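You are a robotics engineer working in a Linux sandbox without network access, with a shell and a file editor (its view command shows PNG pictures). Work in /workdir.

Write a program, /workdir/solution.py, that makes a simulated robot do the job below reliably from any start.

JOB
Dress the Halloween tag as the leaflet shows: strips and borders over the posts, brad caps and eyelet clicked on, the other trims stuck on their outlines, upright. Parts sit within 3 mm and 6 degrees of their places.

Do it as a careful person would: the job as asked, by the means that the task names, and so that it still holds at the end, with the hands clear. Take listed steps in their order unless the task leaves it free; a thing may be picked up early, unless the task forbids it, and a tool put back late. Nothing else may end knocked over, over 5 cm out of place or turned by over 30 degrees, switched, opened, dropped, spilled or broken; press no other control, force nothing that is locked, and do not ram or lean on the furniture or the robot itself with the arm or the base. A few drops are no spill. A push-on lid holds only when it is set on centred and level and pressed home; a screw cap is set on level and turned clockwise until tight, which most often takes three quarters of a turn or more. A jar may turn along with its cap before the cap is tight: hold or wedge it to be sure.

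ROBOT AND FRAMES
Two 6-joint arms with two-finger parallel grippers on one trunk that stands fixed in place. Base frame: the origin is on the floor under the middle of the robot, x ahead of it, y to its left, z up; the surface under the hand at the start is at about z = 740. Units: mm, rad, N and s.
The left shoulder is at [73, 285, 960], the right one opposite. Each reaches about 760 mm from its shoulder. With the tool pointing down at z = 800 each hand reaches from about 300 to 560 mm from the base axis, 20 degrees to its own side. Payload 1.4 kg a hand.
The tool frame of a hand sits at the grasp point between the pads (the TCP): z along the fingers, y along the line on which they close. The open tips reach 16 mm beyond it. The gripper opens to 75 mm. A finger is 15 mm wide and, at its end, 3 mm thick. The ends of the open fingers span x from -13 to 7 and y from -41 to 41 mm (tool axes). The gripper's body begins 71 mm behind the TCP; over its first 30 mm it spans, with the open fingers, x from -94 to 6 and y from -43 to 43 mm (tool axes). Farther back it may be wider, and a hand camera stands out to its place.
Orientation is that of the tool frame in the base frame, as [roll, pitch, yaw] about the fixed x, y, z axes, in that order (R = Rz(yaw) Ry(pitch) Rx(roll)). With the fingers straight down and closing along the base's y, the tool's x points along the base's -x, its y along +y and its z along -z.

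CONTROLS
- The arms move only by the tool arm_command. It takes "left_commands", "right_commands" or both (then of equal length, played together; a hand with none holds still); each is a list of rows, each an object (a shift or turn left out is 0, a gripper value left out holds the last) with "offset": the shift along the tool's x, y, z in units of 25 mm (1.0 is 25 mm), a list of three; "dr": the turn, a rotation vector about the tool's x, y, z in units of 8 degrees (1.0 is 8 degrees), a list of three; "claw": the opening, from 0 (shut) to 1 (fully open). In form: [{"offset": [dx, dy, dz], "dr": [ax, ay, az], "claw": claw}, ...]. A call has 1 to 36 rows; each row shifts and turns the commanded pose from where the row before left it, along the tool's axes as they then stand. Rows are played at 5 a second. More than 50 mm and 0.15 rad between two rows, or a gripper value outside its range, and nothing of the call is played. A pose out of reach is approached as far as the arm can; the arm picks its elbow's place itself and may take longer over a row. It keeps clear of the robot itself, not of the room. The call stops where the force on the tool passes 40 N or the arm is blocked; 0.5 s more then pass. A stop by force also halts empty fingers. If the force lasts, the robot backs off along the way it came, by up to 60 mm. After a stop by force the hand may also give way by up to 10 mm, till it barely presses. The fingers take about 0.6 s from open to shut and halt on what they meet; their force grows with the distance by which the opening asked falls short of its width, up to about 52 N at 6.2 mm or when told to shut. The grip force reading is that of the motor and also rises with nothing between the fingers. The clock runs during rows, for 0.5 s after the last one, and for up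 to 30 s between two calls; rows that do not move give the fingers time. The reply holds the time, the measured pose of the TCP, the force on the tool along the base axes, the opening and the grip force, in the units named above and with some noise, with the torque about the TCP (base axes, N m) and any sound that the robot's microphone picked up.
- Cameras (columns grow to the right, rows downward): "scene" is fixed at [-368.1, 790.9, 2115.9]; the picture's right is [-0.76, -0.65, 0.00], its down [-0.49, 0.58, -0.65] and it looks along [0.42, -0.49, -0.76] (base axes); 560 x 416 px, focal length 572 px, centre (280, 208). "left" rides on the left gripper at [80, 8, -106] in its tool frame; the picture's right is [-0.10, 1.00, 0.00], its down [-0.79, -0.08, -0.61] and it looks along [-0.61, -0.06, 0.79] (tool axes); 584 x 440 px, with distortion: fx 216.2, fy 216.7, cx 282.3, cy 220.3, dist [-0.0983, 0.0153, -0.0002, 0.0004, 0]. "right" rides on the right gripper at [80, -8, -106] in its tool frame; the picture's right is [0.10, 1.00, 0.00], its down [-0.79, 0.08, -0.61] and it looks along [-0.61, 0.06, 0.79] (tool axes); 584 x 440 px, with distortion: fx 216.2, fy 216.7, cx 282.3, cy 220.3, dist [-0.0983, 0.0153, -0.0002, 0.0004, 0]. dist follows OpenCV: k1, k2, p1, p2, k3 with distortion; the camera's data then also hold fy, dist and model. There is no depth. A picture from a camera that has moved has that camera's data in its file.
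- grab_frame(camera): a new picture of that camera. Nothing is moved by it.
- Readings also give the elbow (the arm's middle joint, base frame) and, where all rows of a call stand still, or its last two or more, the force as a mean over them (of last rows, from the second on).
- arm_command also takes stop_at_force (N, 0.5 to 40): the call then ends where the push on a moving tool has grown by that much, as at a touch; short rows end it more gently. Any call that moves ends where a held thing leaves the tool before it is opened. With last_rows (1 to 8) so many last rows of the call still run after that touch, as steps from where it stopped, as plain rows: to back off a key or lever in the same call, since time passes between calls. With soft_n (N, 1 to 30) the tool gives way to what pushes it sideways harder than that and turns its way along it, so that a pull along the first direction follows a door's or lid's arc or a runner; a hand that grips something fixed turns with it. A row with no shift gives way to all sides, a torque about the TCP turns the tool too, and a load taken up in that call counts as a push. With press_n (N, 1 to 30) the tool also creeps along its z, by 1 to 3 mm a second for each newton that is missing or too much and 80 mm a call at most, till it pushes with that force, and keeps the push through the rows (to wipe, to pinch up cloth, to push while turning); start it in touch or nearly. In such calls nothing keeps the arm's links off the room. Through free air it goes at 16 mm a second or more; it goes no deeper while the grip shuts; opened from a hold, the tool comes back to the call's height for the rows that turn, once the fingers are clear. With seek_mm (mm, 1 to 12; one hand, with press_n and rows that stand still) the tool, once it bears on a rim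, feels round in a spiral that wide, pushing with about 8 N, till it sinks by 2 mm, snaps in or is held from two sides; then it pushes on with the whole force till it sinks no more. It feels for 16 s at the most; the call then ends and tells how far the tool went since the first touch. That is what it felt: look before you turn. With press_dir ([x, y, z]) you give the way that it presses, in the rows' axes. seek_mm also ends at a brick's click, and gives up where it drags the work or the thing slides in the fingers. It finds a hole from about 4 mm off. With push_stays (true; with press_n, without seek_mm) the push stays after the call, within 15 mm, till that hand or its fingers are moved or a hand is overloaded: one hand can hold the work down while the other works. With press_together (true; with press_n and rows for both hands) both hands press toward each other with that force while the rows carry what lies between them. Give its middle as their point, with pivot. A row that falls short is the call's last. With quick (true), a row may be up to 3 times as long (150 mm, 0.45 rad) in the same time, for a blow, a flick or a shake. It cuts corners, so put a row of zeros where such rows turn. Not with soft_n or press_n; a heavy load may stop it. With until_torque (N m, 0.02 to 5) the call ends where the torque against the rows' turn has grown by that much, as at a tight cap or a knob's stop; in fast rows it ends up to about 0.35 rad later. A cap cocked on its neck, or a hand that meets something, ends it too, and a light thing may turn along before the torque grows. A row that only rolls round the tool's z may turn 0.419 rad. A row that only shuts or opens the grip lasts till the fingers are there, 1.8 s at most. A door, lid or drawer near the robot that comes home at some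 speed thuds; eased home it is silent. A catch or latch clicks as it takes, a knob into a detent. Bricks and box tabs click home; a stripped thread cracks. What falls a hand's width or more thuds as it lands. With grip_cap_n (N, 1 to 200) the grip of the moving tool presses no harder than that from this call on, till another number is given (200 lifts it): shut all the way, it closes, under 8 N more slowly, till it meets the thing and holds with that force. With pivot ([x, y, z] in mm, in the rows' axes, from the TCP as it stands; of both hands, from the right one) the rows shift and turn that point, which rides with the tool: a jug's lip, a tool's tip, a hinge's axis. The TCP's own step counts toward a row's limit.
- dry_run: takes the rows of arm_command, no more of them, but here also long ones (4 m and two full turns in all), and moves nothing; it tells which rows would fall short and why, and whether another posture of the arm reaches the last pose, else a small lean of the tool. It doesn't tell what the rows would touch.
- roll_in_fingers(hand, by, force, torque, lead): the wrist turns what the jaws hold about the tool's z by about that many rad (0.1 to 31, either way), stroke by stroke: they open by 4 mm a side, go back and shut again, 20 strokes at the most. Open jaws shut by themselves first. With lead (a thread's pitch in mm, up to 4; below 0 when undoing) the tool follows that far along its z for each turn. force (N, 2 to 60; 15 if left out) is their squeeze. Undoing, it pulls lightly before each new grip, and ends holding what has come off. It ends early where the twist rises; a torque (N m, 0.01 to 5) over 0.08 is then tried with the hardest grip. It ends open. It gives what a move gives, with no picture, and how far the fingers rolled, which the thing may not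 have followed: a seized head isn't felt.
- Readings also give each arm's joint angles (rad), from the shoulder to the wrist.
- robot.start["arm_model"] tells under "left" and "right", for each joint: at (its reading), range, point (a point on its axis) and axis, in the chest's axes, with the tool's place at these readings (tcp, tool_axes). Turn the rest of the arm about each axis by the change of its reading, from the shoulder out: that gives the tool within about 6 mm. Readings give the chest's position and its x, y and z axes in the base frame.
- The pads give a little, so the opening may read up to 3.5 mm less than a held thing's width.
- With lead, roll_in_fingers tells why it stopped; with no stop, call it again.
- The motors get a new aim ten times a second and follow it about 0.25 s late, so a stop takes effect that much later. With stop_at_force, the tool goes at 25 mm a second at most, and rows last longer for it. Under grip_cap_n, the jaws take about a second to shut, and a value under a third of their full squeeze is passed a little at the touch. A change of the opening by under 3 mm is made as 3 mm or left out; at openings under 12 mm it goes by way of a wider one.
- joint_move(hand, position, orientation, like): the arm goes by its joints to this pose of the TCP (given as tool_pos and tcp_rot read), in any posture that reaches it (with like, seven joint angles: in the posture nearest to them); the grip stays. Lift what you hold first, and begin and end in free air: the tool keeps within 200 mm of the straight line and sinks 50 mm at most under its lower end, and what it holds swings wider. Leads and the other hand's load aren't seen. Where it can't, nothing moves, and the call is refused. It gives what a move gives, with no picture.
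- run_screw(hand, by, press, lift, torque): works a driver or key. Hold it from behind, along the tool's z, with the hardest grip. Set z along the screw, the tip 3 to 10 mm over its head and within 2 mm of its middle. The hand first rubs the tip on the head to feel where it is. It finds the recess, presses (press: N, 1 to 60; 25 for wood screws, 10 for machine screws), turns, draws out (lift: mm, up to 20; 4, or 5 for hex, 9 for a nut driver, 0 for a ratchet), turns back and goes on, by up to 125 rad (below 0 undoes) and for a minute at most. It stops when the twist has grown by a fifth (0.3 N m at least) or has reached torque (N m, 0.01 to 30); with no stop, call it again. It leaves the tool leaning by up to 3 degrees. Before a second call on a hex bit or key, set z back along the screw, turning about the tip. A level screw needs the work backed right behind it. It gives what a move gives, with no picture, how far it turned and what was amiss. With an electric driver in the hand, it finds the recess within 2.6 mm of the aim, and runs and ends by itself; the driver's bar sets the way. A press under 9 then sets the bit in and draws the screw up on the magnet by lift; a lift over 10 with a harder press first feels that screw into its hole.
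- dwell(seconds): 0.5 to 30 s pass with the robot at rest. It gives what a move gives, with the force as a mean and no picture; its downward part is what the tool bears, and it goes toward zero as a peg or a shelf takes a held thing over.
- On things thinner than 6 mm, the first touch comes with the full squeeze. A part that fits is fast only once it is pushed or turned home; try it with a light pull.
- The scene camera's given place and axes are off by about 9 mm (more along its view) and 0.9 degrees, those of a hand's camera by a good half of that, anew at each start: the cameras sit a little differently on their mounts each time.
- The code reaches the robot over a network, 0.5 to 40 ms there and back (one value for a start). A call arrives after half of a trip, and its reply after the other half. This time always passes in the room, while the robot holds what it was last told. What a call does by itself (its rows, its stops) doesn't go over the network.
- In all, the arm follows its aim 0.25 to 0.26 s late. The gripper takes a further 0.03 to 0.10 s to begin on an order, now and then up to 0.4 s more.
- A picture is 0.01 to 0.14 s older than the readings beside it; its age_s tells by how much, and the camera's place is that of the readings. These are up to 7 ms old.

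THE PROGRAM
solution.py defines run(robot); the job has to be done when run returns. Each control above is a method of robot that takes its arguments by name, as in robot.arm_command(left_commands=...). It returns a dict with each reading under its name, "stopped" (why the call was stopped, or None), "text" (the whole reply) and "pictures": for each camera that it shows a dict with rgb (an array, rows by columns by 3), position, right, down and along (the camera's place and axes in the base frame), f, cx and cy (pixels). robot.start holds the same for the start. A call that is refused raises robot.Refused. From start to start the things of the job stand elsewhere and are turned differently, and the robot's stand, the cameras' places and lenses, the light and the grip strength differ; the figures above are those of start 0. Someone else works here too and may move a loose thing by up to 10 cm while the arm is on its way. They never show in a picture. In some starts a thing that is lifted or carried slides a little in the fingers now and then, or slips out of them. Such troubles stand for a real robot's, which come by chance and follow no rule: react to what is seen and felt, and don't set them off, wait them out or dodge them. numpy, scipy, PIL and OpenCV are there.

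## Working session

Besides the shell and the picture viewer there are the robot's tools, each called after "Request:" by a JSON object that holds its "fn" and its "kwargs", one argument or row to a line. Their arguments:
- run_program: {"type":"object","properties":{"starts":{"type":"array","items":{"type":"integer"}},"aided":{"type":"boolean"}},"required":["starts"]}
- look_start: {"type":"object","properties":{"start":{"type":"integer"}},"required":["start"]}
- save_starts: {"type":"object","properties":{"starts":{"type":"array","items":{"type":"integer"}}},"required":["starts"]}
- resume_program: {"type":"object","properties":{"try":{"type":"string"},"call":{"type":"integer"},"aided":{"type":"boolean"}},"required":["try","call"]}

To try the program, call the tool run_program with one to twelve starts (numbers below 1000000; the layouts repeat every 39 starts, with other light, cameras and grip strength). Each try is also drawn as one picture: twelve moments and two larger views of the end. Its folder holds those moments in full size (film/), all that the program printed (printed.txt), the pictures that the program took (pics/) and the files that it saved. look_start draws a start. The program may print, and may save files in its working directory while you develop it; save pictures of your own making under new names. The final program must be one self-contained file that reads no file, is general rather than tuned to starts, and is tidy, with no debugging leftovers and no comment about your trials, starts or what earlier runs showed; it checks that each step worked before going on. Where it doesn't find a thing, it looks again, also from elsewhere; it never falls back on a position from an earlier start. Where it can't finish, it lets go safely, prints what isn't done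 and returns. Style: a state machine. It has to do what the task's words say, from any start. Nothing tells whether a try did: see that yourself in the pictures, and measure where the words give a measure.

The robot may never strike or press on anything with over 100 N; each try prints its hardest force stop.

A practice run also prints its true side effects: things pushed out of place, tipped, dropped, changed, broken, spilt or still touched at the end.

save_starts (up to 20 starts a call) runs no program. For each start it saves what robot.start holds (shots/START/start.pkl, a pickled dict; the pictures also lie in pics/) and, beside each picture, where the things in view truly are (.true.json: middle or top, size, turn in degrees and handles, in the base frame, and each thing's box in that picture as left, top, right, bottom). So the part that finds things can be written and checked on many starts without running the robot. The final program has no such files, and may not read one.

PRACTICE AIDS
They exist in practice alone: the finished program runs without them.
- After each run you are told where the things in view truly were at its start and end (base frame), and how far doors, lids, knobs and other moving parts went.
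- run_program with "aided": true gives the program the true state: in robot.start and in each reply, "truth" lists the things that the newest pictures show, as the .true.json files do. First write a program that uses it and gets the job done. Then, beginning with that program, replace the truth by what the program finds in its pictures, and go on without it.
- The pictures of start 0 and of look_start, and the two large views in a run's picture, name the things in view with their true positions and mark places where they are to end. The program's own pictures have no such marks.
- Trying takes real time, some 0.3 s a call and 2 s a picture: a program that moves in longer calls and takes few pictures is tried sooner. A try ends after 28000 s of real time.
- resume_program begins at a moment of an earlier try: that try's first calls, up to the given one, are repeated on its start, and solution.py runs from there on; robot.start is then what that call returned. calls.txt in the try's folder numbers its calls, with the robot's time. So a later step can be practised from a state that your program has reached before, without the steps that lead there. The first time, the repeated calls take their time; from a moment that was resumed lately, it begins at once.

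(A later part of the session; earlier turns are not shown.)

```bash
cd /workdir && wc -l src/*.py && cat src/a_geometry.py src/b_kit.py
```

```text
  161 src/a_geometry.py
  194 src/b_kit.py
  282 src/c_vision.py
  285 src/d_arm.py
  117 src/e_room.py
  113 src/f_bench.py
 1152 total
"""Dress the Halloween tag with two arms and their hand cameras.

All work is done in the tag's frame: the origin is the middle of its top face, x points
to the eyelet end, z up.  The tag's print tells each hand where it truly is; the kit's
parts are known by their shapes and prints and are looked for in the pictures.
Lengths are in mm, angles in rad unless a name says degrees, poses are 4 x 4 matrices.
"""
import contextlib
import enum
import functools
import itertools
import math
from dataclasses import dataclass, field

import cv2
import numpy as np
from scipy.spatial import ConvexHull
from scipy.spatial.transform import Rotation

cv2.setNumThreads(1)

# ---------------------------------------------------------------- geometry

EX, EY, EZ = np.eye(3)
DEG = math.pi / 180


def first(items):
    return items[0]


def rot(vector):
    return cv2.Rodrigues(np.asarray(vector, float))[0]


def rotvec(matrix):
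    return Rotation.from_matrix(matrix[:3, :3]).as_rotvec()


def frame(position=(0, 0, 0), rotation=None):
    pose = np.eye(4)
    pose[:3, 3] = position
    if rotation is not None:
        pose[:3, :3] = rotation
    return pose


def flat(x, y, z, yaw=0.0):
    return frame((x, y, z), rot(EZ * yaw))


def inv(pose):
    return frame(-pose[:3, 3] @ pose[:3, :3], pose[:3, :3].T)


def carry(pose, points):
    return np.asarray(points, float) @ pose[:3, :3].T + pose[:3, 3]


def shifted(pose, by):
    return frame(by) @ pose


def twist(six):
    return frame(six[:3], rot(six[3:]))


def untwist(pose):
    return np.r_[pose[:3, 3], rotvec(pose)]


def blend(a, b, share):
    turn = rot(rotvec(b[:3, :3] @ a[:3, :3].T) * share)
    return frame(a[:3, 3] + (b[:3, 3] - a[:3, 3]) * share, turn @ a[:3, :3])


def unit(vector):
    vector = np.asarray(vector, float)
    return vector / (np.linalg.norm(vector, axis=-1, keepdims=True) + 1e-12)


def norm(vector):
    return float(np.linalg.norm(vector))


def angle_between(a, b):
    return math.acos(np.clip(unit(a) @ unit(b), -1, 1))


def yaw_of(pose):
    return math.atan2(pose[1, 0], pose[0, 0])


def spread(mm, degrees):
    """Covariance of a pose from the scatter of its place and its turn, one value or three each."""
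    return np.diag(np.r_[np.ones(3) * mm, np.ones(3) * degrees * DEG] ** 2)


def ring(radius, count=24, centre=(0, 0)):
    angle = np.arange(count) * 2 * math.pi / count
    return np.c_[np.cos(angle), np.sin(angle)] * radius + centre


def box(x0, x1, y0, y1):
    return np.array([[x0, y0], [x1, y0], [x1, y1], [x0, y1]], float)


def mirrored(*numbers):
    """A closed outline from its half with y >= 0."""
    half = pairs(*numbers)
    return np.r_[half, [p * (1, -1) for p in half[::-1] if p[1] != 0]]


def union(*outlines):
    """The outline of several that overlap."""
    canvas = np.zeros((1400, 1400), np.uint8)
    for outline in outlines:
        cv2.fillPoly(canvas, [np.round(np.asarray(outline) * 10 + 700).astype(np.int32)], 1)
    contour = max(cv2.findContours(canvas, cv2.RETR_EXTERNAL, cv2.CHAIN_APPROX_NONE)[0], key=len)
    return (cv2.approxPolyDP(contour, 1.5, True)[:, 0] - 700) / 10


def pairs(*numbers):
    return np.reshape(numbers, (-1, 2)).astype(float)


def at_height(outline, z):
    return np.c_[outline, np.full(len(outline), float(z))]


def prism(outline, z0, z1):
    return np.r_[at_height(outline, z0), at_height(outline, z1)]


def lathe(*profile):
    return np.concatenate([at_height(ring(radius, 32), z) for radius, z in profile])


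class Solid:
    """A convex body."""

    def __init__(self, corners, tint=None):
        hull = ConvexHull(corners)
        self.corners = np.asarray(corners, float)[hull.vertices]
        self.planes = np.unique(hull.equations.round(5), axis=0)
        self.tint = tint
        self.centre = (self.corners.min(0) + self.corners.max(0)) / 2
        self.radius = np.linalg.norm(self.corners - self.centre, axis=1).max()

    def depth(self, points):
        """Distance outside the body (a lower bound near edges); negative inside."""
        return (points @ self.planes[:, :3].T + self.planes[:, 3]).max(-1)

    def hides(self, eye, points, margin=0.0):
        """Which of the points lie behind this body, grown by the margin, seen from the eye."""
        start = self.planes[:, :3] @ eye + self.planes[:, 3] - margin
        slope = (points - eye) @ self.planes[:, :3].T
        cross = -start / np.where(abs(slope) < 1e-9, 1e-9, slope)
        enter = np.where(slope < 0, cross, 0).max(1)
        leave = np.where(slope >= 0, cross, 1).min(1)
        return (enter < leave) & (enter < 1)


# ---------------------------------------------------------------- the kit

TABLE_Z, BOARD_Z, STAND_Z = -13.0, -5.0, 3.0        # heights in the tag's frame
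BOARD, TABLE_FRONT = box(-180, 150, -330, 330), -228.0

# Tints: the change of log colour (r, g, b) from outside a patch to inside it.
LIGHT, DARK = np.array([1, 1, 1]) / 3, np.array([-1, -1, -1]) / 3
GOLD, ORANGE, RED = np.array([0, 0.6, -0.6]), np.array([0.7, -0.3, -0.4]), np.array([1.0, 0, 0])
PURPLE, GREEN = np.array([0, -0.8, 0.8]), np.array([-1.0, 1.0, 0])
CREAM, GREY = np.array([0, 0.5, 0.5]), np.array([-0.5, -0.9, 1.4])
# Hues: log r/g and log g/b, less those of the board.
GOLD_HUE, ORANGE_HUE, PURPLE_HUE, GREEN_HUE = HUES = (0.04, 0.8), (0.35, 0.38), (0.1, -0.75), (-0.47, 0.42)
NO_PROBES = np.zeros((0, 14))


def probe_rows(points, along, outward, tint, width=0.0, room=99.0):
    """Probes: place, direction along and out of the edge, tint, width (lines only), free room beside it."""
    return np.c_[points, along, outward, np.tile(np.r_[tint, width, room], (len(points), 1))]


def edge(outline, z, tint, pitch=2.0, **kind):
    """Probes round a closed outline at height z."""
    outline = np.asarray(outline, np.float32)
    if cv2.contourArea(outline, oriented=True) < 0:
        outline = outline[::-1]
    outline = at_height(np.r_[outline, outline[:1]], z)
    sides = np.diff(outline, axis=0)
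    run = np.r_[0, np.cumsum(np.linalg.norm(sides, axis=1))]
    count = max(6, round(run[-1] / pitch))
    marks = (np.arange(count) + 0.5) / count * run[-1]
    points = np.stack([np.interp(marks, run, outline[:, k]) for k in range(3)], 1)
    along = unit(sides)[np.searchsorted(run, marks) - 1]
    return probe_rows(points, along, np.cross(along, EZ), tint, **kind)


def dots(centres, size, room):
    points = at_height(centres, 0)
    return np.concatenate([probe_rows(points, np.tile(a, (len(points), 1)), np.tile(b, (len(points), 1)),
                                      LIGHT, size, room) for a, b in ((EX, EY), (EY, EX))])


class Shape:
    """What a thing looks like.

    marks, beneath: edges on its top and on its underside; rim: the top edge of a wall that reaches
    down to the foot; solids: convex bodies that are known by their outline.
    """

    def __init__(self, marks=(), rim=(), beneath=(), solids=(), contrast=0.15, facing_up=True, foot=0.0):
        self.marks, self.rim, self.beneath = (np.concatenate([NO_PROBES, *rows]) for rows in (marks, rim, beneath))
        self.solids, self.contrast, self.facing_up, self.foot = solids, contrast, facing_up, foot


@dataclass(eq=False)
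class Kind:
    """A sort of part.  Its own frame lies at the middle of its underside, x toward the tag's top."""
    name: str
    shape: Shape
    outline: np.ndarray
    height: float
    grips: list = field(default_factory=list)       # x, y, heading of the closing line (degrees), width
    hue: tuple = None                               # its strongest colour
    bodies: list = None                             # the room that it takes, as convex bodies

    def __post_init__(self):
        self.bodies = self.bodies or [Solid(prism(self.outline, 0, self.height))]
        self.corners = np.concatenate([body.corners for body in self.bodies])
        self.radius = float(np.linalg.norm(self.outline, axis=1).max())
        self.round = not self.grips
        self.middle = EZ * min(self.height, 13) / 2


TAG_OUTLINE = mirrored(120, 36, 96, 60, -120, 60)
POSTS, POST_HEIGHT, EYELET_HOLE = pairs(76, 50, 76, -50, -100, 50, -100, -50), 11.5, (104, 0)
STARS = np.array([(11 * i, 11 * j + 5.5 * (i % 2)) for i in range(-10, 11) for j in range(-5, 6 - i % 2)])
STARS = STARS[STARS[:, 0] + abs(STARS[:, 1]) < 150]
PLAQUE = mirrored(14.1, 0, 11.9, 17.5, 0, 15.0, -11.9, 17.5, -14.1, 0)
BOTTLE = mirrored(17.4, 6, 15.7, 10.2, 11.5, 11.8, -3.5, 11.8, -7.6, 10.2, -9.3, 6, -9.8, 3, -15.5, 3, -16.2, 5,
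                  -17.6, 5)[:, ::-1]
TAG_LINES = [box(7, 59, -37.1, 37.1), PLAQUE + (-20, 20.5), BOTTLE + (-20, -20.5),
             *(ring(11.1, 32, (-59, y)) for y in (28, 0, -28))]
TAG = Shape([*(edge(line, 0, LIGHT, 4, width=1.0, room=12) for line in TAG_LINES), dots(STARS, 3.0, 4.5)],
            [edge(TAG_OUTLINE, 0, DARK, 6)], contrast=0.07, foot=BOARD_Z)
TAG_BODY = Shape([edge(TAG_OUTLINE, 0, DARK, 6)], contrast=0.12)


def holes(*centres):
    return [edge(ring(2.85, 16, centre), 3, DARK, 1.5, room=4) for centre in centres]


def strip_kind():
    outline = box(-102, 102, -7, 7)
    ends = edge(outline, 3, ORANGE, 1.5)
    shape = Shape(holes((88, 0), (-88, 0)), [edge(outline, 3, ORANGE, 4), ends[abs(ends[:, 0]) > 101]], contrast=0.1)
    return Kind("strip", shape, outline, 3, [(x, 0, 90, 14) for x in (0, -25, 25, -50, 50)], ORANGE_HUE)


def bone_kind():
    bone = union(pairs(-4.3, 7.6, 0.1, 8.8, 4.3, -7.6, -0.1, -8.8),
                 *(ring(2.9, 24, np.multiply(centre, side)) for centre in ((-0.5, 8.7), (-3.7, 7.8)) for side in (1, -1)))
    outline = union(box(-7.5, 7.5, -60, 60), *(ring(5, 24, (x, y * 8.9)) for x in (-5, 5) for y in range(-4, 5)))
    shape = Shape([*(edge(bone + (0, y), 3, LIGHT, room=4) for y in (27, 0, -27)), *holes((0, 50), (0, -50))],
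                  [edge(outline, 3, -RED, 2.5)])
    return Kind("bone border", shape, outline, 3, [(0, y, 0, 20) for y in (0, 18, -18, 31, -31)], PURPLE_HUE)


def pumpkin_kind():
    wide = mirrored(4.2, 0, 3.6, 5.8, 0.3, 9.3, -4, 10.6, -8, 9.7, -11.2, 6.6, -12.3, 0)
    tall = mirrored(7.4, 0, 7.1, 4, 4, 7, -2, 8.4, -7, 7.6, -11, 4.7, -12.3, 0)
    outline = np.r_[pairs(15.3, -29, 13.7, 15, 10.5, 36), mirrored(6.6, 38, 6.6, 60, -9.2, 60, -9.2, 40, -14.3, 40)]
    rim = edge(outline, 3, -RED, 2.5)
    bodies = np.concatenate([edge(body + (0, y), 3, RED, room=5)
                             for body, y in ((wide, 28.6), (tall, 9.5), (wide, -9.4), (tall, -28.7))])
    clear = (abs(bodies[:, 7]) < 0.8) | (abs(bodies[:, 1]) > 35)
    eyes = [edge(ring(1, 12) * (2.6, 1.5) + (-0.1, y), 3, -RED, room=3) for y in (12.5, 6.4, -25.6, -31.6)]
    shape = Shape([bodies[clear], *eyes, *holes((0, 50), (0, -50))], [rim[rim[:, 0] < 6.7]])
    return Kind("pumpkin border", shape, outline, 3, [(0, y, 0, 29) for y in (9, -29)], ORANGE_HUE)


def cat_kind():
    cat = pairs(7.8, -13.2, 5.2, -16.3, 5.3, -20, 7.8, -23.3, 0, -23.8, -3.4, -22, -7, -25, -12, -26.2, -17.7, -25.3,
                -18, -27.3, -21.1, -27.3, -21.1, -11.2, -17.7, -11.2, -17.4, -12.7, -12, -11.8, -7, -13, -3.5, -15.4, 0, -12.8)
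    moon = pairs(21, 22.3, 21, 26.5, 18, 30.6, 13, 32.2, 8, 30.7, 5, 26.5, 4.7, 23, 5.8, 20, 8.3, 17.4, 7.8, 22, 10, 25.3,
                 14, 26.7, 18, 25.6)
    outline = box(-27, 27, -38, 38)
    shape = Shape([edge(cat, 5, DARK, 1.5), edge(moon, 5, LIGHT, 3, room=4), edge(box(-24.6, 24.6, -35.4, 35.4), 5, -ORANGE, 4)],
                  [edge(outline, 5, ORANGE, 4)], contrast=0.1)
    return Kind("cat picture", shape, outline, 5, [(0, y, 0, 54) for y in (0, 14, -14, 26, -26)], ORANGE_HUE)


def bat_kind():
    outline = mirrored(6, 2.7, 3.3, 3, 3.3, 6, 5.5, 9, -0.5, 17.5, -1, 12.7, -4.5, 10.2, -3.3, 7.3, -5.7, 4.2, -6.1, 0)
    shape = Shape(rim=[edge(outline, 7, DARK, 1.2)], contrast=0.25, foot=2.5)
    return Kind("bat", shape, outline, 7, [(0, 0, 0, 12), (0, 0, 90, 35)])


def label_kind(name, face, tint, grips, hue=None):
    outline = face * (np.ptp(face, axis=0) + 1.8) / np.ptp(face, axis=0)
    return Kind(name, Shape([edge(face, 7, tint, 1.5)], contrast=0.25), outline, 7, grips, hue)


def rosette_kind(name, tint, hue):
    shape = Shape([edge(ring(4.55), 12, CREAM, 1.2, room=6)], solids=[Solid(lathe((11.6, 3), (11.6, 10.5)), tint)])
    return Kind(name, shape, ring(11.6), 13, hue=hue)


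def cap_kind():
    body = Solid(lathe((7.8, 0), (7.8, 7.5), (6.3, 10.1), (3.5, 11.5), (0.1, 12)), GOLD)
    return Kind("brad cap", Shape(beneath=[edge(ring(2.9), 0, DARK, 1.2, room=4)], solids=[body]), ring(8), 12, hue=GOLD_HUE)


def eyelet_kind():
    solids = [Solid(lathe((8.8, 0), (8.8, 8)), GOLD), Solid(lathe((3.3, -4.5), (4.3, -3.3), (4.3, 0)), GOLD),
              Solid(lathe((2.6, 8.5), (9.3, 25)), GREY)]
    return Kind("eyelet", Shape(solids=solids), ring(9), 8, hue=GOLD_HUE, bodies=solids)


STRIP, BONES, PUMPKINS, CAT, BAT = strip_kind(), bone_kind(), pumpkin_kind(), cat_kind(), bat_kind()
POISON = label_kind("poison label", PLAQUE, LIGHT, [(0, 0, 0, 30), (0, 0, 90, 32)])
VENOM = label_kind("venom label", BOTTLE, np.array([0, 1.0, 0]), [(0, 4, 0, 25), (0, 0, 90, 37)], GREEN_HUE)
ROSETTES = [rosette_kind("orange rosette", ORANGE, ORANGE_HUE), rosette_kind("purple rosette", PURPLE, PURPLE_HUE),
            rosette_kind("green rosette", GREEN, GREEN_HUE)]
CAP, EYELET = cap_kind(), eyelet_kind()

# The hand, in the tool's frame, with y counted from a finger's inner face.
TIP, TIP_HALF_WIDTH = 14.8, 7.0
FINGER_EDGE = np.array([(6.5, 22.9, -50.0), (6.6, 15.6, -32.5), (6.4, 7.5, -13.0), (6.4, 5.1, 0.3), (6.5, 2.6, 14.0),
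                        (5.3, 0.4, 14.9), (-4.4, 0.0, 14.1), (-17.1, 0.1, 0.4), (-30.1, 1.0, -14.2), (-43.4, 1.9, -28.8)])
FINGER_CUTS = np.array([(TIP, -7, 7, 0, 3), (8, -12, 7, 0, 4), (0, -18, 7, 0, 5.3), (-13, -32, 7, 0.5, 8),
                        (-32, -60, 7, 1, 16), (-43, -92, 8, 2, 21), (-66, -92, 11, 3, 24)])     # z, x range, y range
FINGER_SOLIDS = [[Solid(np.concatenate([at_height(box(*cut[1:]) * (1, side), cut[0]) for cut in cuts]))
                  for cuts in (FINGER_CUTS[:4], FINGER_CUTS[3:])] for side in (1, -1)]
HAND_BODY = Solid(prism(box(-94, 11, -45, 45), -190, -64))
CAMERA_BODY = Solid(prism(box(66, 102, -24, 24), -138, -97))


def finger_shape(gap):
    """The outlines that the two fingers show to their own camera."""
    groups = []
    for side in (1, -1):
        corners = (FINGER_EDGE + EY * gap / 2) * (1, side, 1)
        for a, b in zip(corners, corners[1:]):
            count = 2 + int(norm(b - a) / 3.5)
            points = a + (b - a) * (np.arange(count)[:, None] + 0.5) / count
            along = np.tile(unit(b - a), (count, 1))
            groups.append(probe_rows(points, along, -side * unit(np.cross(along, points - (80, 0, -106))), DARK))
    return Shape(groups, contrast=0.25, facing_up=False)


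def hand_blockers(tool, gap):
    return [(HAND_BODY, tool)] + [(solid, tool @ frame(EY * side * gap / 2))
                                  for side, solids in zip((1, -1), FINGER_SOLIDS) for solid in solids]
```

```bash
cd /workdir && cat src/c_vision.py
```

```text
# ---------------------------------------------------------------- pictures and pose fitting

SAMPLES = np.arange(-6, 7)
STEP_FILTER = -SAMPLES * np.exp(-SAMPLES ** 2 / 4.5)
STEP_FILTER /= STEP_FILTER[:6].sum()
LINE_FILTER = (1 - SAMPLES ** 2 / 5) * np.exp(-SAMPLES ** 2 / 10)
LINE_FILTER = (LINE_FILTER - LINE_FILTER.mean()) / 2.5
DISC = cv2.getStructuringElement(cv2.MORPH_ELLIPSE, (5, 5))
BOARD_HUE = np.array([0.32, 0.43])
BOARD_SPOTS = np.array([(x, y, BOARD_Z) for x in range(-170, 141, 20) for y in range(-320, 321, 20) if abs(y) > 120 or x < -130])


@dataclass
class Fit:
    pose: np.ndarray        # in the tag's frame
    cov: np.ndarray         # in the thing's own axes
    score: float            # share of the probes in view that found their edge
    count: int              # how many did


class View:
    """One picture of a hand camera, with the camera's place and what stands in its way."""

    def __init__(self, picture):
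        self.rgb = np.asarray(picture["rgb"], np.float32)
        self.focal = np.array([picture["f"], picture.get("fy", picture["f"])])
        self.centre = np.array([picture["cx"], picture["cy"]]) - 0.5
        self.dist = np.array(picture.get("dist", np.zeros(5)), float)
        self.pose = np.eye(4)
        self.blockers = []

    def project(self, points):
        local = carry(inv(self.pose), points)
        xy = local[..., :2] / np.maximum(local[..., 2:], 1.0)
        x, y = xy[..., :1], xy[..., 1:]
        r2 = np.minimum(x * x + y * y, 9)
        k1, k2, p1, p2, k3 = self.dist
        xy = xy * (1 + r2 * (k1 + r2 * (k2 + r2 * k3)))
        xy += np.concatenate([2 * p1 * x * y + p2 * (r2 + 2 * x * x), 2 * p2 * x * y + p1 * (r2 + 2 * y * y)], -1)
        return np.where(local[..., 2:] > 5, xy * self.focal + self.centre, -1e4)

    def rays(self, pixels):
        matrix = np.array([[self.focal[0], 0, self.centre[0]], [0, self.focal[1], self.centre[1]], [0, 0, 1]])
        xy = cv2.undistortPointsIter(np.reshape(pixels, (-1, 1, 2)).astype(float), matrix, self.dist,
                                     None, None, (3, 20, 1e-6)).reshape(-1, 2)
        return unit(at_height(xy, 1) @ self.pose[:3, :3].T)

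    def on_plane(self, pixels, z):
        eye, rays = self.pose[:3, 3], self.rays(pixels)
        return eye + rays * ((z - eye[2]) / np.minimum(rays[:, 2], -1e-3))[:, None]

    def scale(self, point):
        """Pixels to the millimetre at this point."""
        return float(np.linalg.norm(self.project(point + np.eye(3)) - self.project(point), ord=2))

    def sample(self, pixels):
        pixels = np.asarray(pixels, np.float32)
        return cv2.remap(self.rgb, pixels.reshape(len(pixels), -1, 2), None, cv2.INTER_CUBIC,
                         borderMode=cv2.BORDER_REPLICATE).reshape(*pixels.shape[:-1], 3)

    def sees(self, points, margin=1.0):
        pixels = self.project(points)
        seen = (pixels > 4).all(1) & (pixels < np.array(self.rgb.shape[1::-1]) - 5).all(1)
        eye = self.pose[:3, 3]
        rays = unit(points - eye)
        for solid, pose in self.blockers:
            toward = carry(pose, solid.centre) - eye
            near = seen & ((rays @ toward) ** 2 > toward @ toward - (solid.radius + 2 * margin) ** 2)
            if near.any():
                back = inv(pose)
                seen[near] = ~solid.hides(carry(back, eye), carry(back, points[near]), margin)
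        return seen

    def silhouette(self, solid, pose):
        """Probes round the outline that a convex body shows."""
        pixels = self.project(carry(pose, solid.corners))
        local = carry(inv(self.pose) @ pose, solid.corners)
        if (local[:, 2] < 5).any():
            return NO_PROBES
        order = cv2.convexHull((local[:, :2] / local[:, 2:]).astype(np.float32), returnPoints=False).ravel()
        order = np.r_[order, order[0]]
        corners = solid.corners[order]
        run = np.r_[0, np.cumsum(np.linalg.norm(np.diff(pixels[order], axis=0), axis=1))]
        count = int(np.clip(run[-1] / 3, 16, 160))
        marks = (np.arange(count) + 0.5) / count * run[-1]
        points = np.stack([np.interp(marks, run, corners[:, k]) for k in range(3)], 1)
        along = unit(np.diff(corners, axis=0))[np.searchsorted(run, marks) - 1]
        outward = unit(np.cross(along, points - carry(inv(pose), self.pose[:3, 3])))
        return probe_rows(points, along, outward, solid.tint)

    def probes(self, shape, pose):
        """The shape's probes that this picture should show."""
        eye = carry(inv(pose), self.pose[:3, 3])
        rim = shape.rim.copy()
        rim[((eye - rim[:, :3]) * rim[:, 6:9]).sum(1) > 0, 2] = shape.foot
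        groups = [rim, shape.marks[shape.marks[:, 2] < eye[2]] if shape.facing_up else shape.marks]
        if eye[2] < -0.35 * norm(eye):
            groups.append(shape.beneath)
        for solid in shape.solids:
            rows = self.silhouette(solid, pose)
            for other in shape.solids:
                if other is not solid:
                    rows = rows[~other.hides(eye, rows[:, :3], 0.3 if other.tint is solid.tint else -0.3)]
            groups.append(rows)
        rows = np.concatenate(groups)
        return rows[self.sees(carry(pose, rows[:, :3]))] if len(rows) else rows

    def measure(self, rows, pose, reach):
        """Look for each probe's edge across its line, up to reach pixels away.

        Gives the offsets in pixels, their rates of change with the pose, the contrasts,
        and which probes were fit to be used.
        """
        points, turn = carry(pose, rows[:, :3]), pose[:3, :3]
        pixels = self.project(points)
        rate = np.stack([self.project(points + 0.05 * axis) - pixels for axis in turn.T], -1) / 0.05
        along = unit(np.einsum("nij,nj->ni", rate, rows[:, 3:6]))
        across = np.c_[along[:, 1], -along[:, 0]]
        scale = np.einsum("ni,nij,nj->n", across, rate, rows[:, 6:9])
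        across *= np.sign(scale)[:, None]
        width, room = rows[:, 12] * abs(scale), rows[:, 13] * abs(scale)
        pitch = np.maximum(np.maximum(0.5, width / 5), reach / 12)
        half = int(math.ceil(reach / max(0.5, reach / 12))) + 1
        offsets = np.arange(-half - 6, half + 7) * pitch[:, None]
        line = pixels[:, None] + offsets[..., None] * across[:, None]
        profile = sum(self.sample(line + side * along[:, None]) for side in (-0.8, 0, 0.8)) / 3 + 12
        signal = np.log(np.maximum(profile, 1)) if reach > 3 else profile / profile.mean(1, keepdims=True)
        windows = np.lib.stride_tricks.sliding_window_view(signal, 13, 1)
        change = np.einsum("nsck,nk->nsc", windows, np.where(rows[:, 12:13] > 0, LINE_FILTER, STEP_FILTER))
        answer = np.einsum("nsc,nc->ns", change, rows[:, 9:12])
        glare = profile[:, 6:-6].min(2).max(1) > 205
        either = np.maximum(answer, change.mean(2) * 0.7)
        answer = np.where((glare & (rows[:, 9] > 0))[:, None], either, answer)
        left, middle, right, offsets = answer[:, :-2], answer[:, 1:-1], answer[:, 2:], offsets[:, 7:-7]
        peaks = (middle >= left) & (middle > right) & (abs(offsets) <= np.minimum(reach + 0.5, room)[:, None])
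        merit = np.where(peaks, middle * np.exp(-0.5 * (offsets / reach) ** 2), -1)
        pick = np.arange(len(rows)), merit.argmax(1)
        bend = np.minimum(left[pick] - 2 * middle[pick] + right[pick], -1e-9)
        offset = offsets[pick] + pitch * np.clip(0.5 * (left[pick] - right[pick]) / bend, -1, 1)
        gradient = np.einsum("ni,nij->nj", across, rate)
        usable = room >= min(reach, 8)
        contrast = np.where((merit[pick] > 0) & usable, middle[pick], 0)
        return offset, np.c_[gradient, np.cross(rows[:, :3], gradient)], contrast, usable

    def fit(self, shape, guess, cov, reach=5.0, start=None):
        """Move a shape from its guessed pose, with that covariance, onto its edges in the picture."""
        pose, prior = guess if start is None else start, np.linalg.inv(cov)
        reaches = np.geomspace(reach, 1.5, 2 + int(2.2 * math.log(reach / 1.5)))
        for reach in reaches:
            rows = self.probes(shape, pose)
            if len(rows) < 6:
                return Fit(guess, cov, 0.0, 0)
            offset, rate, contrast, usable = self.measure(rows, pose, reach)
            trust = np.clip(contrast / shape.contrast - 0.5, 0, 1)
            moved, step = untwist(inv(guess) @ pose), np.zeros(6)
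            for slack in np.geomspace(reach, max(0.3, reach / 6), 5):
                miss = offset - rate @ step
                weight = trust / (1 + (miss / slack) ** 2) ** 2
                weight *= min(1, 60 / (weight.sum() + 1e-9)) / max(0.35, reach / 5) ** 2
                known = prior + rate.T @ (rate * weight[:, None])
                step = np.linalg.solve(known, rate.T @ (weight * offset) - prior @ moved)
            pose = pose @ twist(step)
        found = int(((abs(offset - rate @ step) < 0.8) & (contrast > shape.contrast * 0.7)).sum())
        return Fit(pose, np.linalg.inv(known), found / max(usable.sum(), 1), found)

    def section(self, plane, half, step):
        """A square of the x-y plane of this pose as a picture in log colour, and where it is in view."""
        count = 4 * int(half / step / 4 + 1)
        axis = np.arange(-count, count + 1, 4) * step
        coarse = carry(plane, at_height(np.stack(np.meshgrid(axis, axis, indexing="ij"), -1).reshape(-1, 2), 0))
        layers = np.c_[self.project(coarse), self.sees(coarse, 2.0)].reshape(len(axis), -1, 3).astype(np.float32)
        layers = cv2.warpAffine(layers, np.eye(2, 3) * 4, (2 * count + 1,) * 2)
        return np.log(np.maximum(self.sample(layers[..., :2]), 0) + 12), layers[..., 2] > 0.99

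    def shadow(self, plane, size, step, bodies):
        """The cells of such a section in which these bodies show."""
        mask, back = np.zeros((size, size), np.uint8), inv(plane)
        eye = carry(back, self.pose[:3, 3])
        for corners in bodies:
            corners = carry(back, corners)
            cells = (eye + (corners - eye) / np.maximum(1 - corners[:, 2:] / eye[2], 0.05))[:, :2] / step + size // 2
            cv2.fillConvexPoly(mask, cv2.convexHull(np.round(cells[:, ::-1] * 8).astype(np.int32)), 1, shift=3)
        return mask

    def scan(self, shape, centre, half, z, yaws, step=1.25, count=3):
        """Likely poses of a flat shape that lies at height z, up to half away from the centre."""
        rows = np.r_[shape.marks, shape.rim]
        rows = rows[::1 + len(rows) // 130]
        border = int(np.linalg.norm(rows[:, :2], axis=1).max() / step) + 2
        image, seen = self.section(flat(*centre[:2], z + rows[:, 2].max()), half + border * step, step)
        size = len(image) - 2 * border

        @functools.lru_cache(None)
        def slopes(tint):
            level = cv2.GaussianBlur(image @ np.float32(tint), (0, 0), 0.8)
            return np.gradient(level)

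        @functools.lru_cache(None)
        def answer(tint, heading):
            along_x, along_y = slopes(tint)
            steep = np.hypot(along_x, along_y) + 1e-6
            facing = -(along_x * math.cos(heading * math.pi / 8) + along_y * math.sin(heading * math.pi / 8)) / steep
            value = np.maximum(facing, 0) ** 4 * np.minimum(steep / (0.3 * shape.contrast), 1) ** 2
            return np.where(seen, cv2.dilate(value, np.ones((3, 3))), np.float32(0.4))

        scores = np.zeros((len(yaws), size, size), np.float32)
        for score, yaw in zip(scores, yaws):
            cells = np.round(rows[:, :3] @ rot(EZ * yaw).T / step).astype(int) + border
            headings = np.round((np.arctan2(rows[:, 7], rows[:, 6]) + yaw) * 8 / math.pi).astype(int) % 16
            for (i, j, _), heading, tint in zip(cells, headings, rows[:, 9:12]):
                score += answer(tuple(tint), heading)[i:i + size, j:j + size]
        best, poses = cv2.GaussianBlur(scores.max(0), (0, 0), 0.7) / len(rows), []
        while len(poses) < count and best.max() > 0.5:
            i, j = np.unravel_index(best.argmax(), best.shape)
            poses.append(flat(*(centre[:2] + (np.array([i, j]) - size // 2) * step), z, yaws[scores[:, i, j].argmax()]))
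            cv2.circle(best, (int(j), int(i)), int(12 / step), 0, -1)
        return poses

    def board_hue(self):
        points = BOARD_SPOTS[self.sees(BOARD_SPOTS, 3.0)]
        return np.median(-np.diff(np.log(self.sample(self.project(points)) + 12)), 0) if len(points) > 20 else BOARD_HUE

    def likeness(self, image, hue):
        """How far each cell of a section has this hue, from -1 to 1."""
        chroma, along = -np.diff(image) - self.board_hue, unit(hue) / norm(hue)
        return np.float32(np.clip((chroma @ along - 1.3 * abs(chroma @ (along[::-1] * (1, -1))) - 0.22) / 0.15, -1, 1))

    def patches(self, known):
        """Small patches of each hue, off the bodies known to have it: the hue and a point on the line of sight."""
        plane, step, found = flat(0, -90, 0), 2.5, []
        image, seen = self.section(plane, 440, step)
        for hue, bodies in known.items():
            free = cv2.dilate(self.shadow(plane, len(image), step, bodies), np.ones((3, 3))) == 0
            mask = cv2.morphologyEx(np.float32(seen & free & (self.likeness(image, hue) > 0.3)), cv2.MORPH_CLOSE, DISC)
            level = cv2.GaussianBlur(mask, (0, 0), 2.4) - cv2.GaussianBlur(mask, (0, 0), 8)
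            for cell in np.argwhere((level > 0.22) & (level == cv2.dilate(level, np.ones((7, 7))))):
                found.append((hue, carry(plane, (*(cell - len(image) // 2) * step, 0))))
        return found


class Portrait:
    """A square of a picture, faced straight on, that is compared with how round parts would look there."""

    STEP, PLAY = 0.8, 9

    def __init__(self, view, point, hue, pale_bodies):
        toward = unit(view.pose[:3, 3] - point)
        across = unit(np.cross(view.pose[:3, 1], toward))
        self.view, self.plane = view, frame(point, np.array([across, np.cross(toward, across), toward]).T)
        image, seen = view.section(self.plane, 31, self.STEP)
        image, self.size = cv2.GaussianBlur(image, (0, 0), 0.7), len(image)
        middle = np.s_[self.size // 2 - 10:self.size // 2 + 11]
        self.share_seen = seen[middle, middle].mean()
        plain = seen & (view.shadow(self.plane, self.size, self.STEP, pale_bodies) == 0)
        yellow = image[..., 1] - image[..., 2]
        grey = plain * np.clip((np.percentile(yellow[plain] if plain.any() else yellow, 30) - yellow - 0.03) / 0.04, -1, 1)
        body = view.likeness(image, hue)
        spot = -body
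        if hue == GOLD_HUE:
            hollow = cv2.morphologyEx(image[..., :2].mean(2), cv2.MORPH_BLACKHAT, np.ones((9, 9)))
            body, spot = cv2.morphologyEx(body, cv2.MORPH_CLOSE, DISC), 1 + 3 * np.clip((hollow - 0.2) / 0.2, -1, 1)
            spot = np.where(body > 0, spot, -2)
        self.evidence = np.float32(np.dstack([body, spot, 0.6 * grey]) * seen[..., None])

    def match(self, kind, turn):
        """The share of the part that is borne out when it is turned so, and where its middle then lies."""
        size, local = self.size - 2 * self.PLAY, self.plane[:3, :3].T @ turn
        solids = sorted(kind.shape.solids, key=lambda solid: (local @ solid.centre)[2])
        layers = [(solid.corners, 2 * (solid.tint is GREY)) for solid in solids]
        spot = kind.shape.marks if local[2, 2] > 0.15 else kind.shape.beneath if local[2, 2] < -0.35 else NO_PROBES
        template = np.zeros((size, size, 3), np.uint8)
        for corners, layer in layers + [(spot[:, :3], 1)] * bool(len(spot)):
            cells = (corners - kind.middle) @ local[1::-1].T / self.STEP + size // 2
            cv2.fillConvexPoly(template, cv2.convexHull(np.round(cells * 8).astype(np.int32)), np.eye(3)[layer] * 255, cv2.LINE_AA, 3)
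        template = cv2.erode(template, np.ones((2, 2))) / np.float32(255)
        scores = cv2.matchTemplate(self.evidence, template, cv2.TM_CCORR)
        cell = np.array(np.unravel_index(scores.argmax(), scores.shape))
        shift = (cell - self.PLAY + 0.5) * self.STEP
        return scores.max() * self.STEP ** 2 / (200 if kind.hue == GOLD_HUE else 420), carry(self.plane, (*shift, 0))
```

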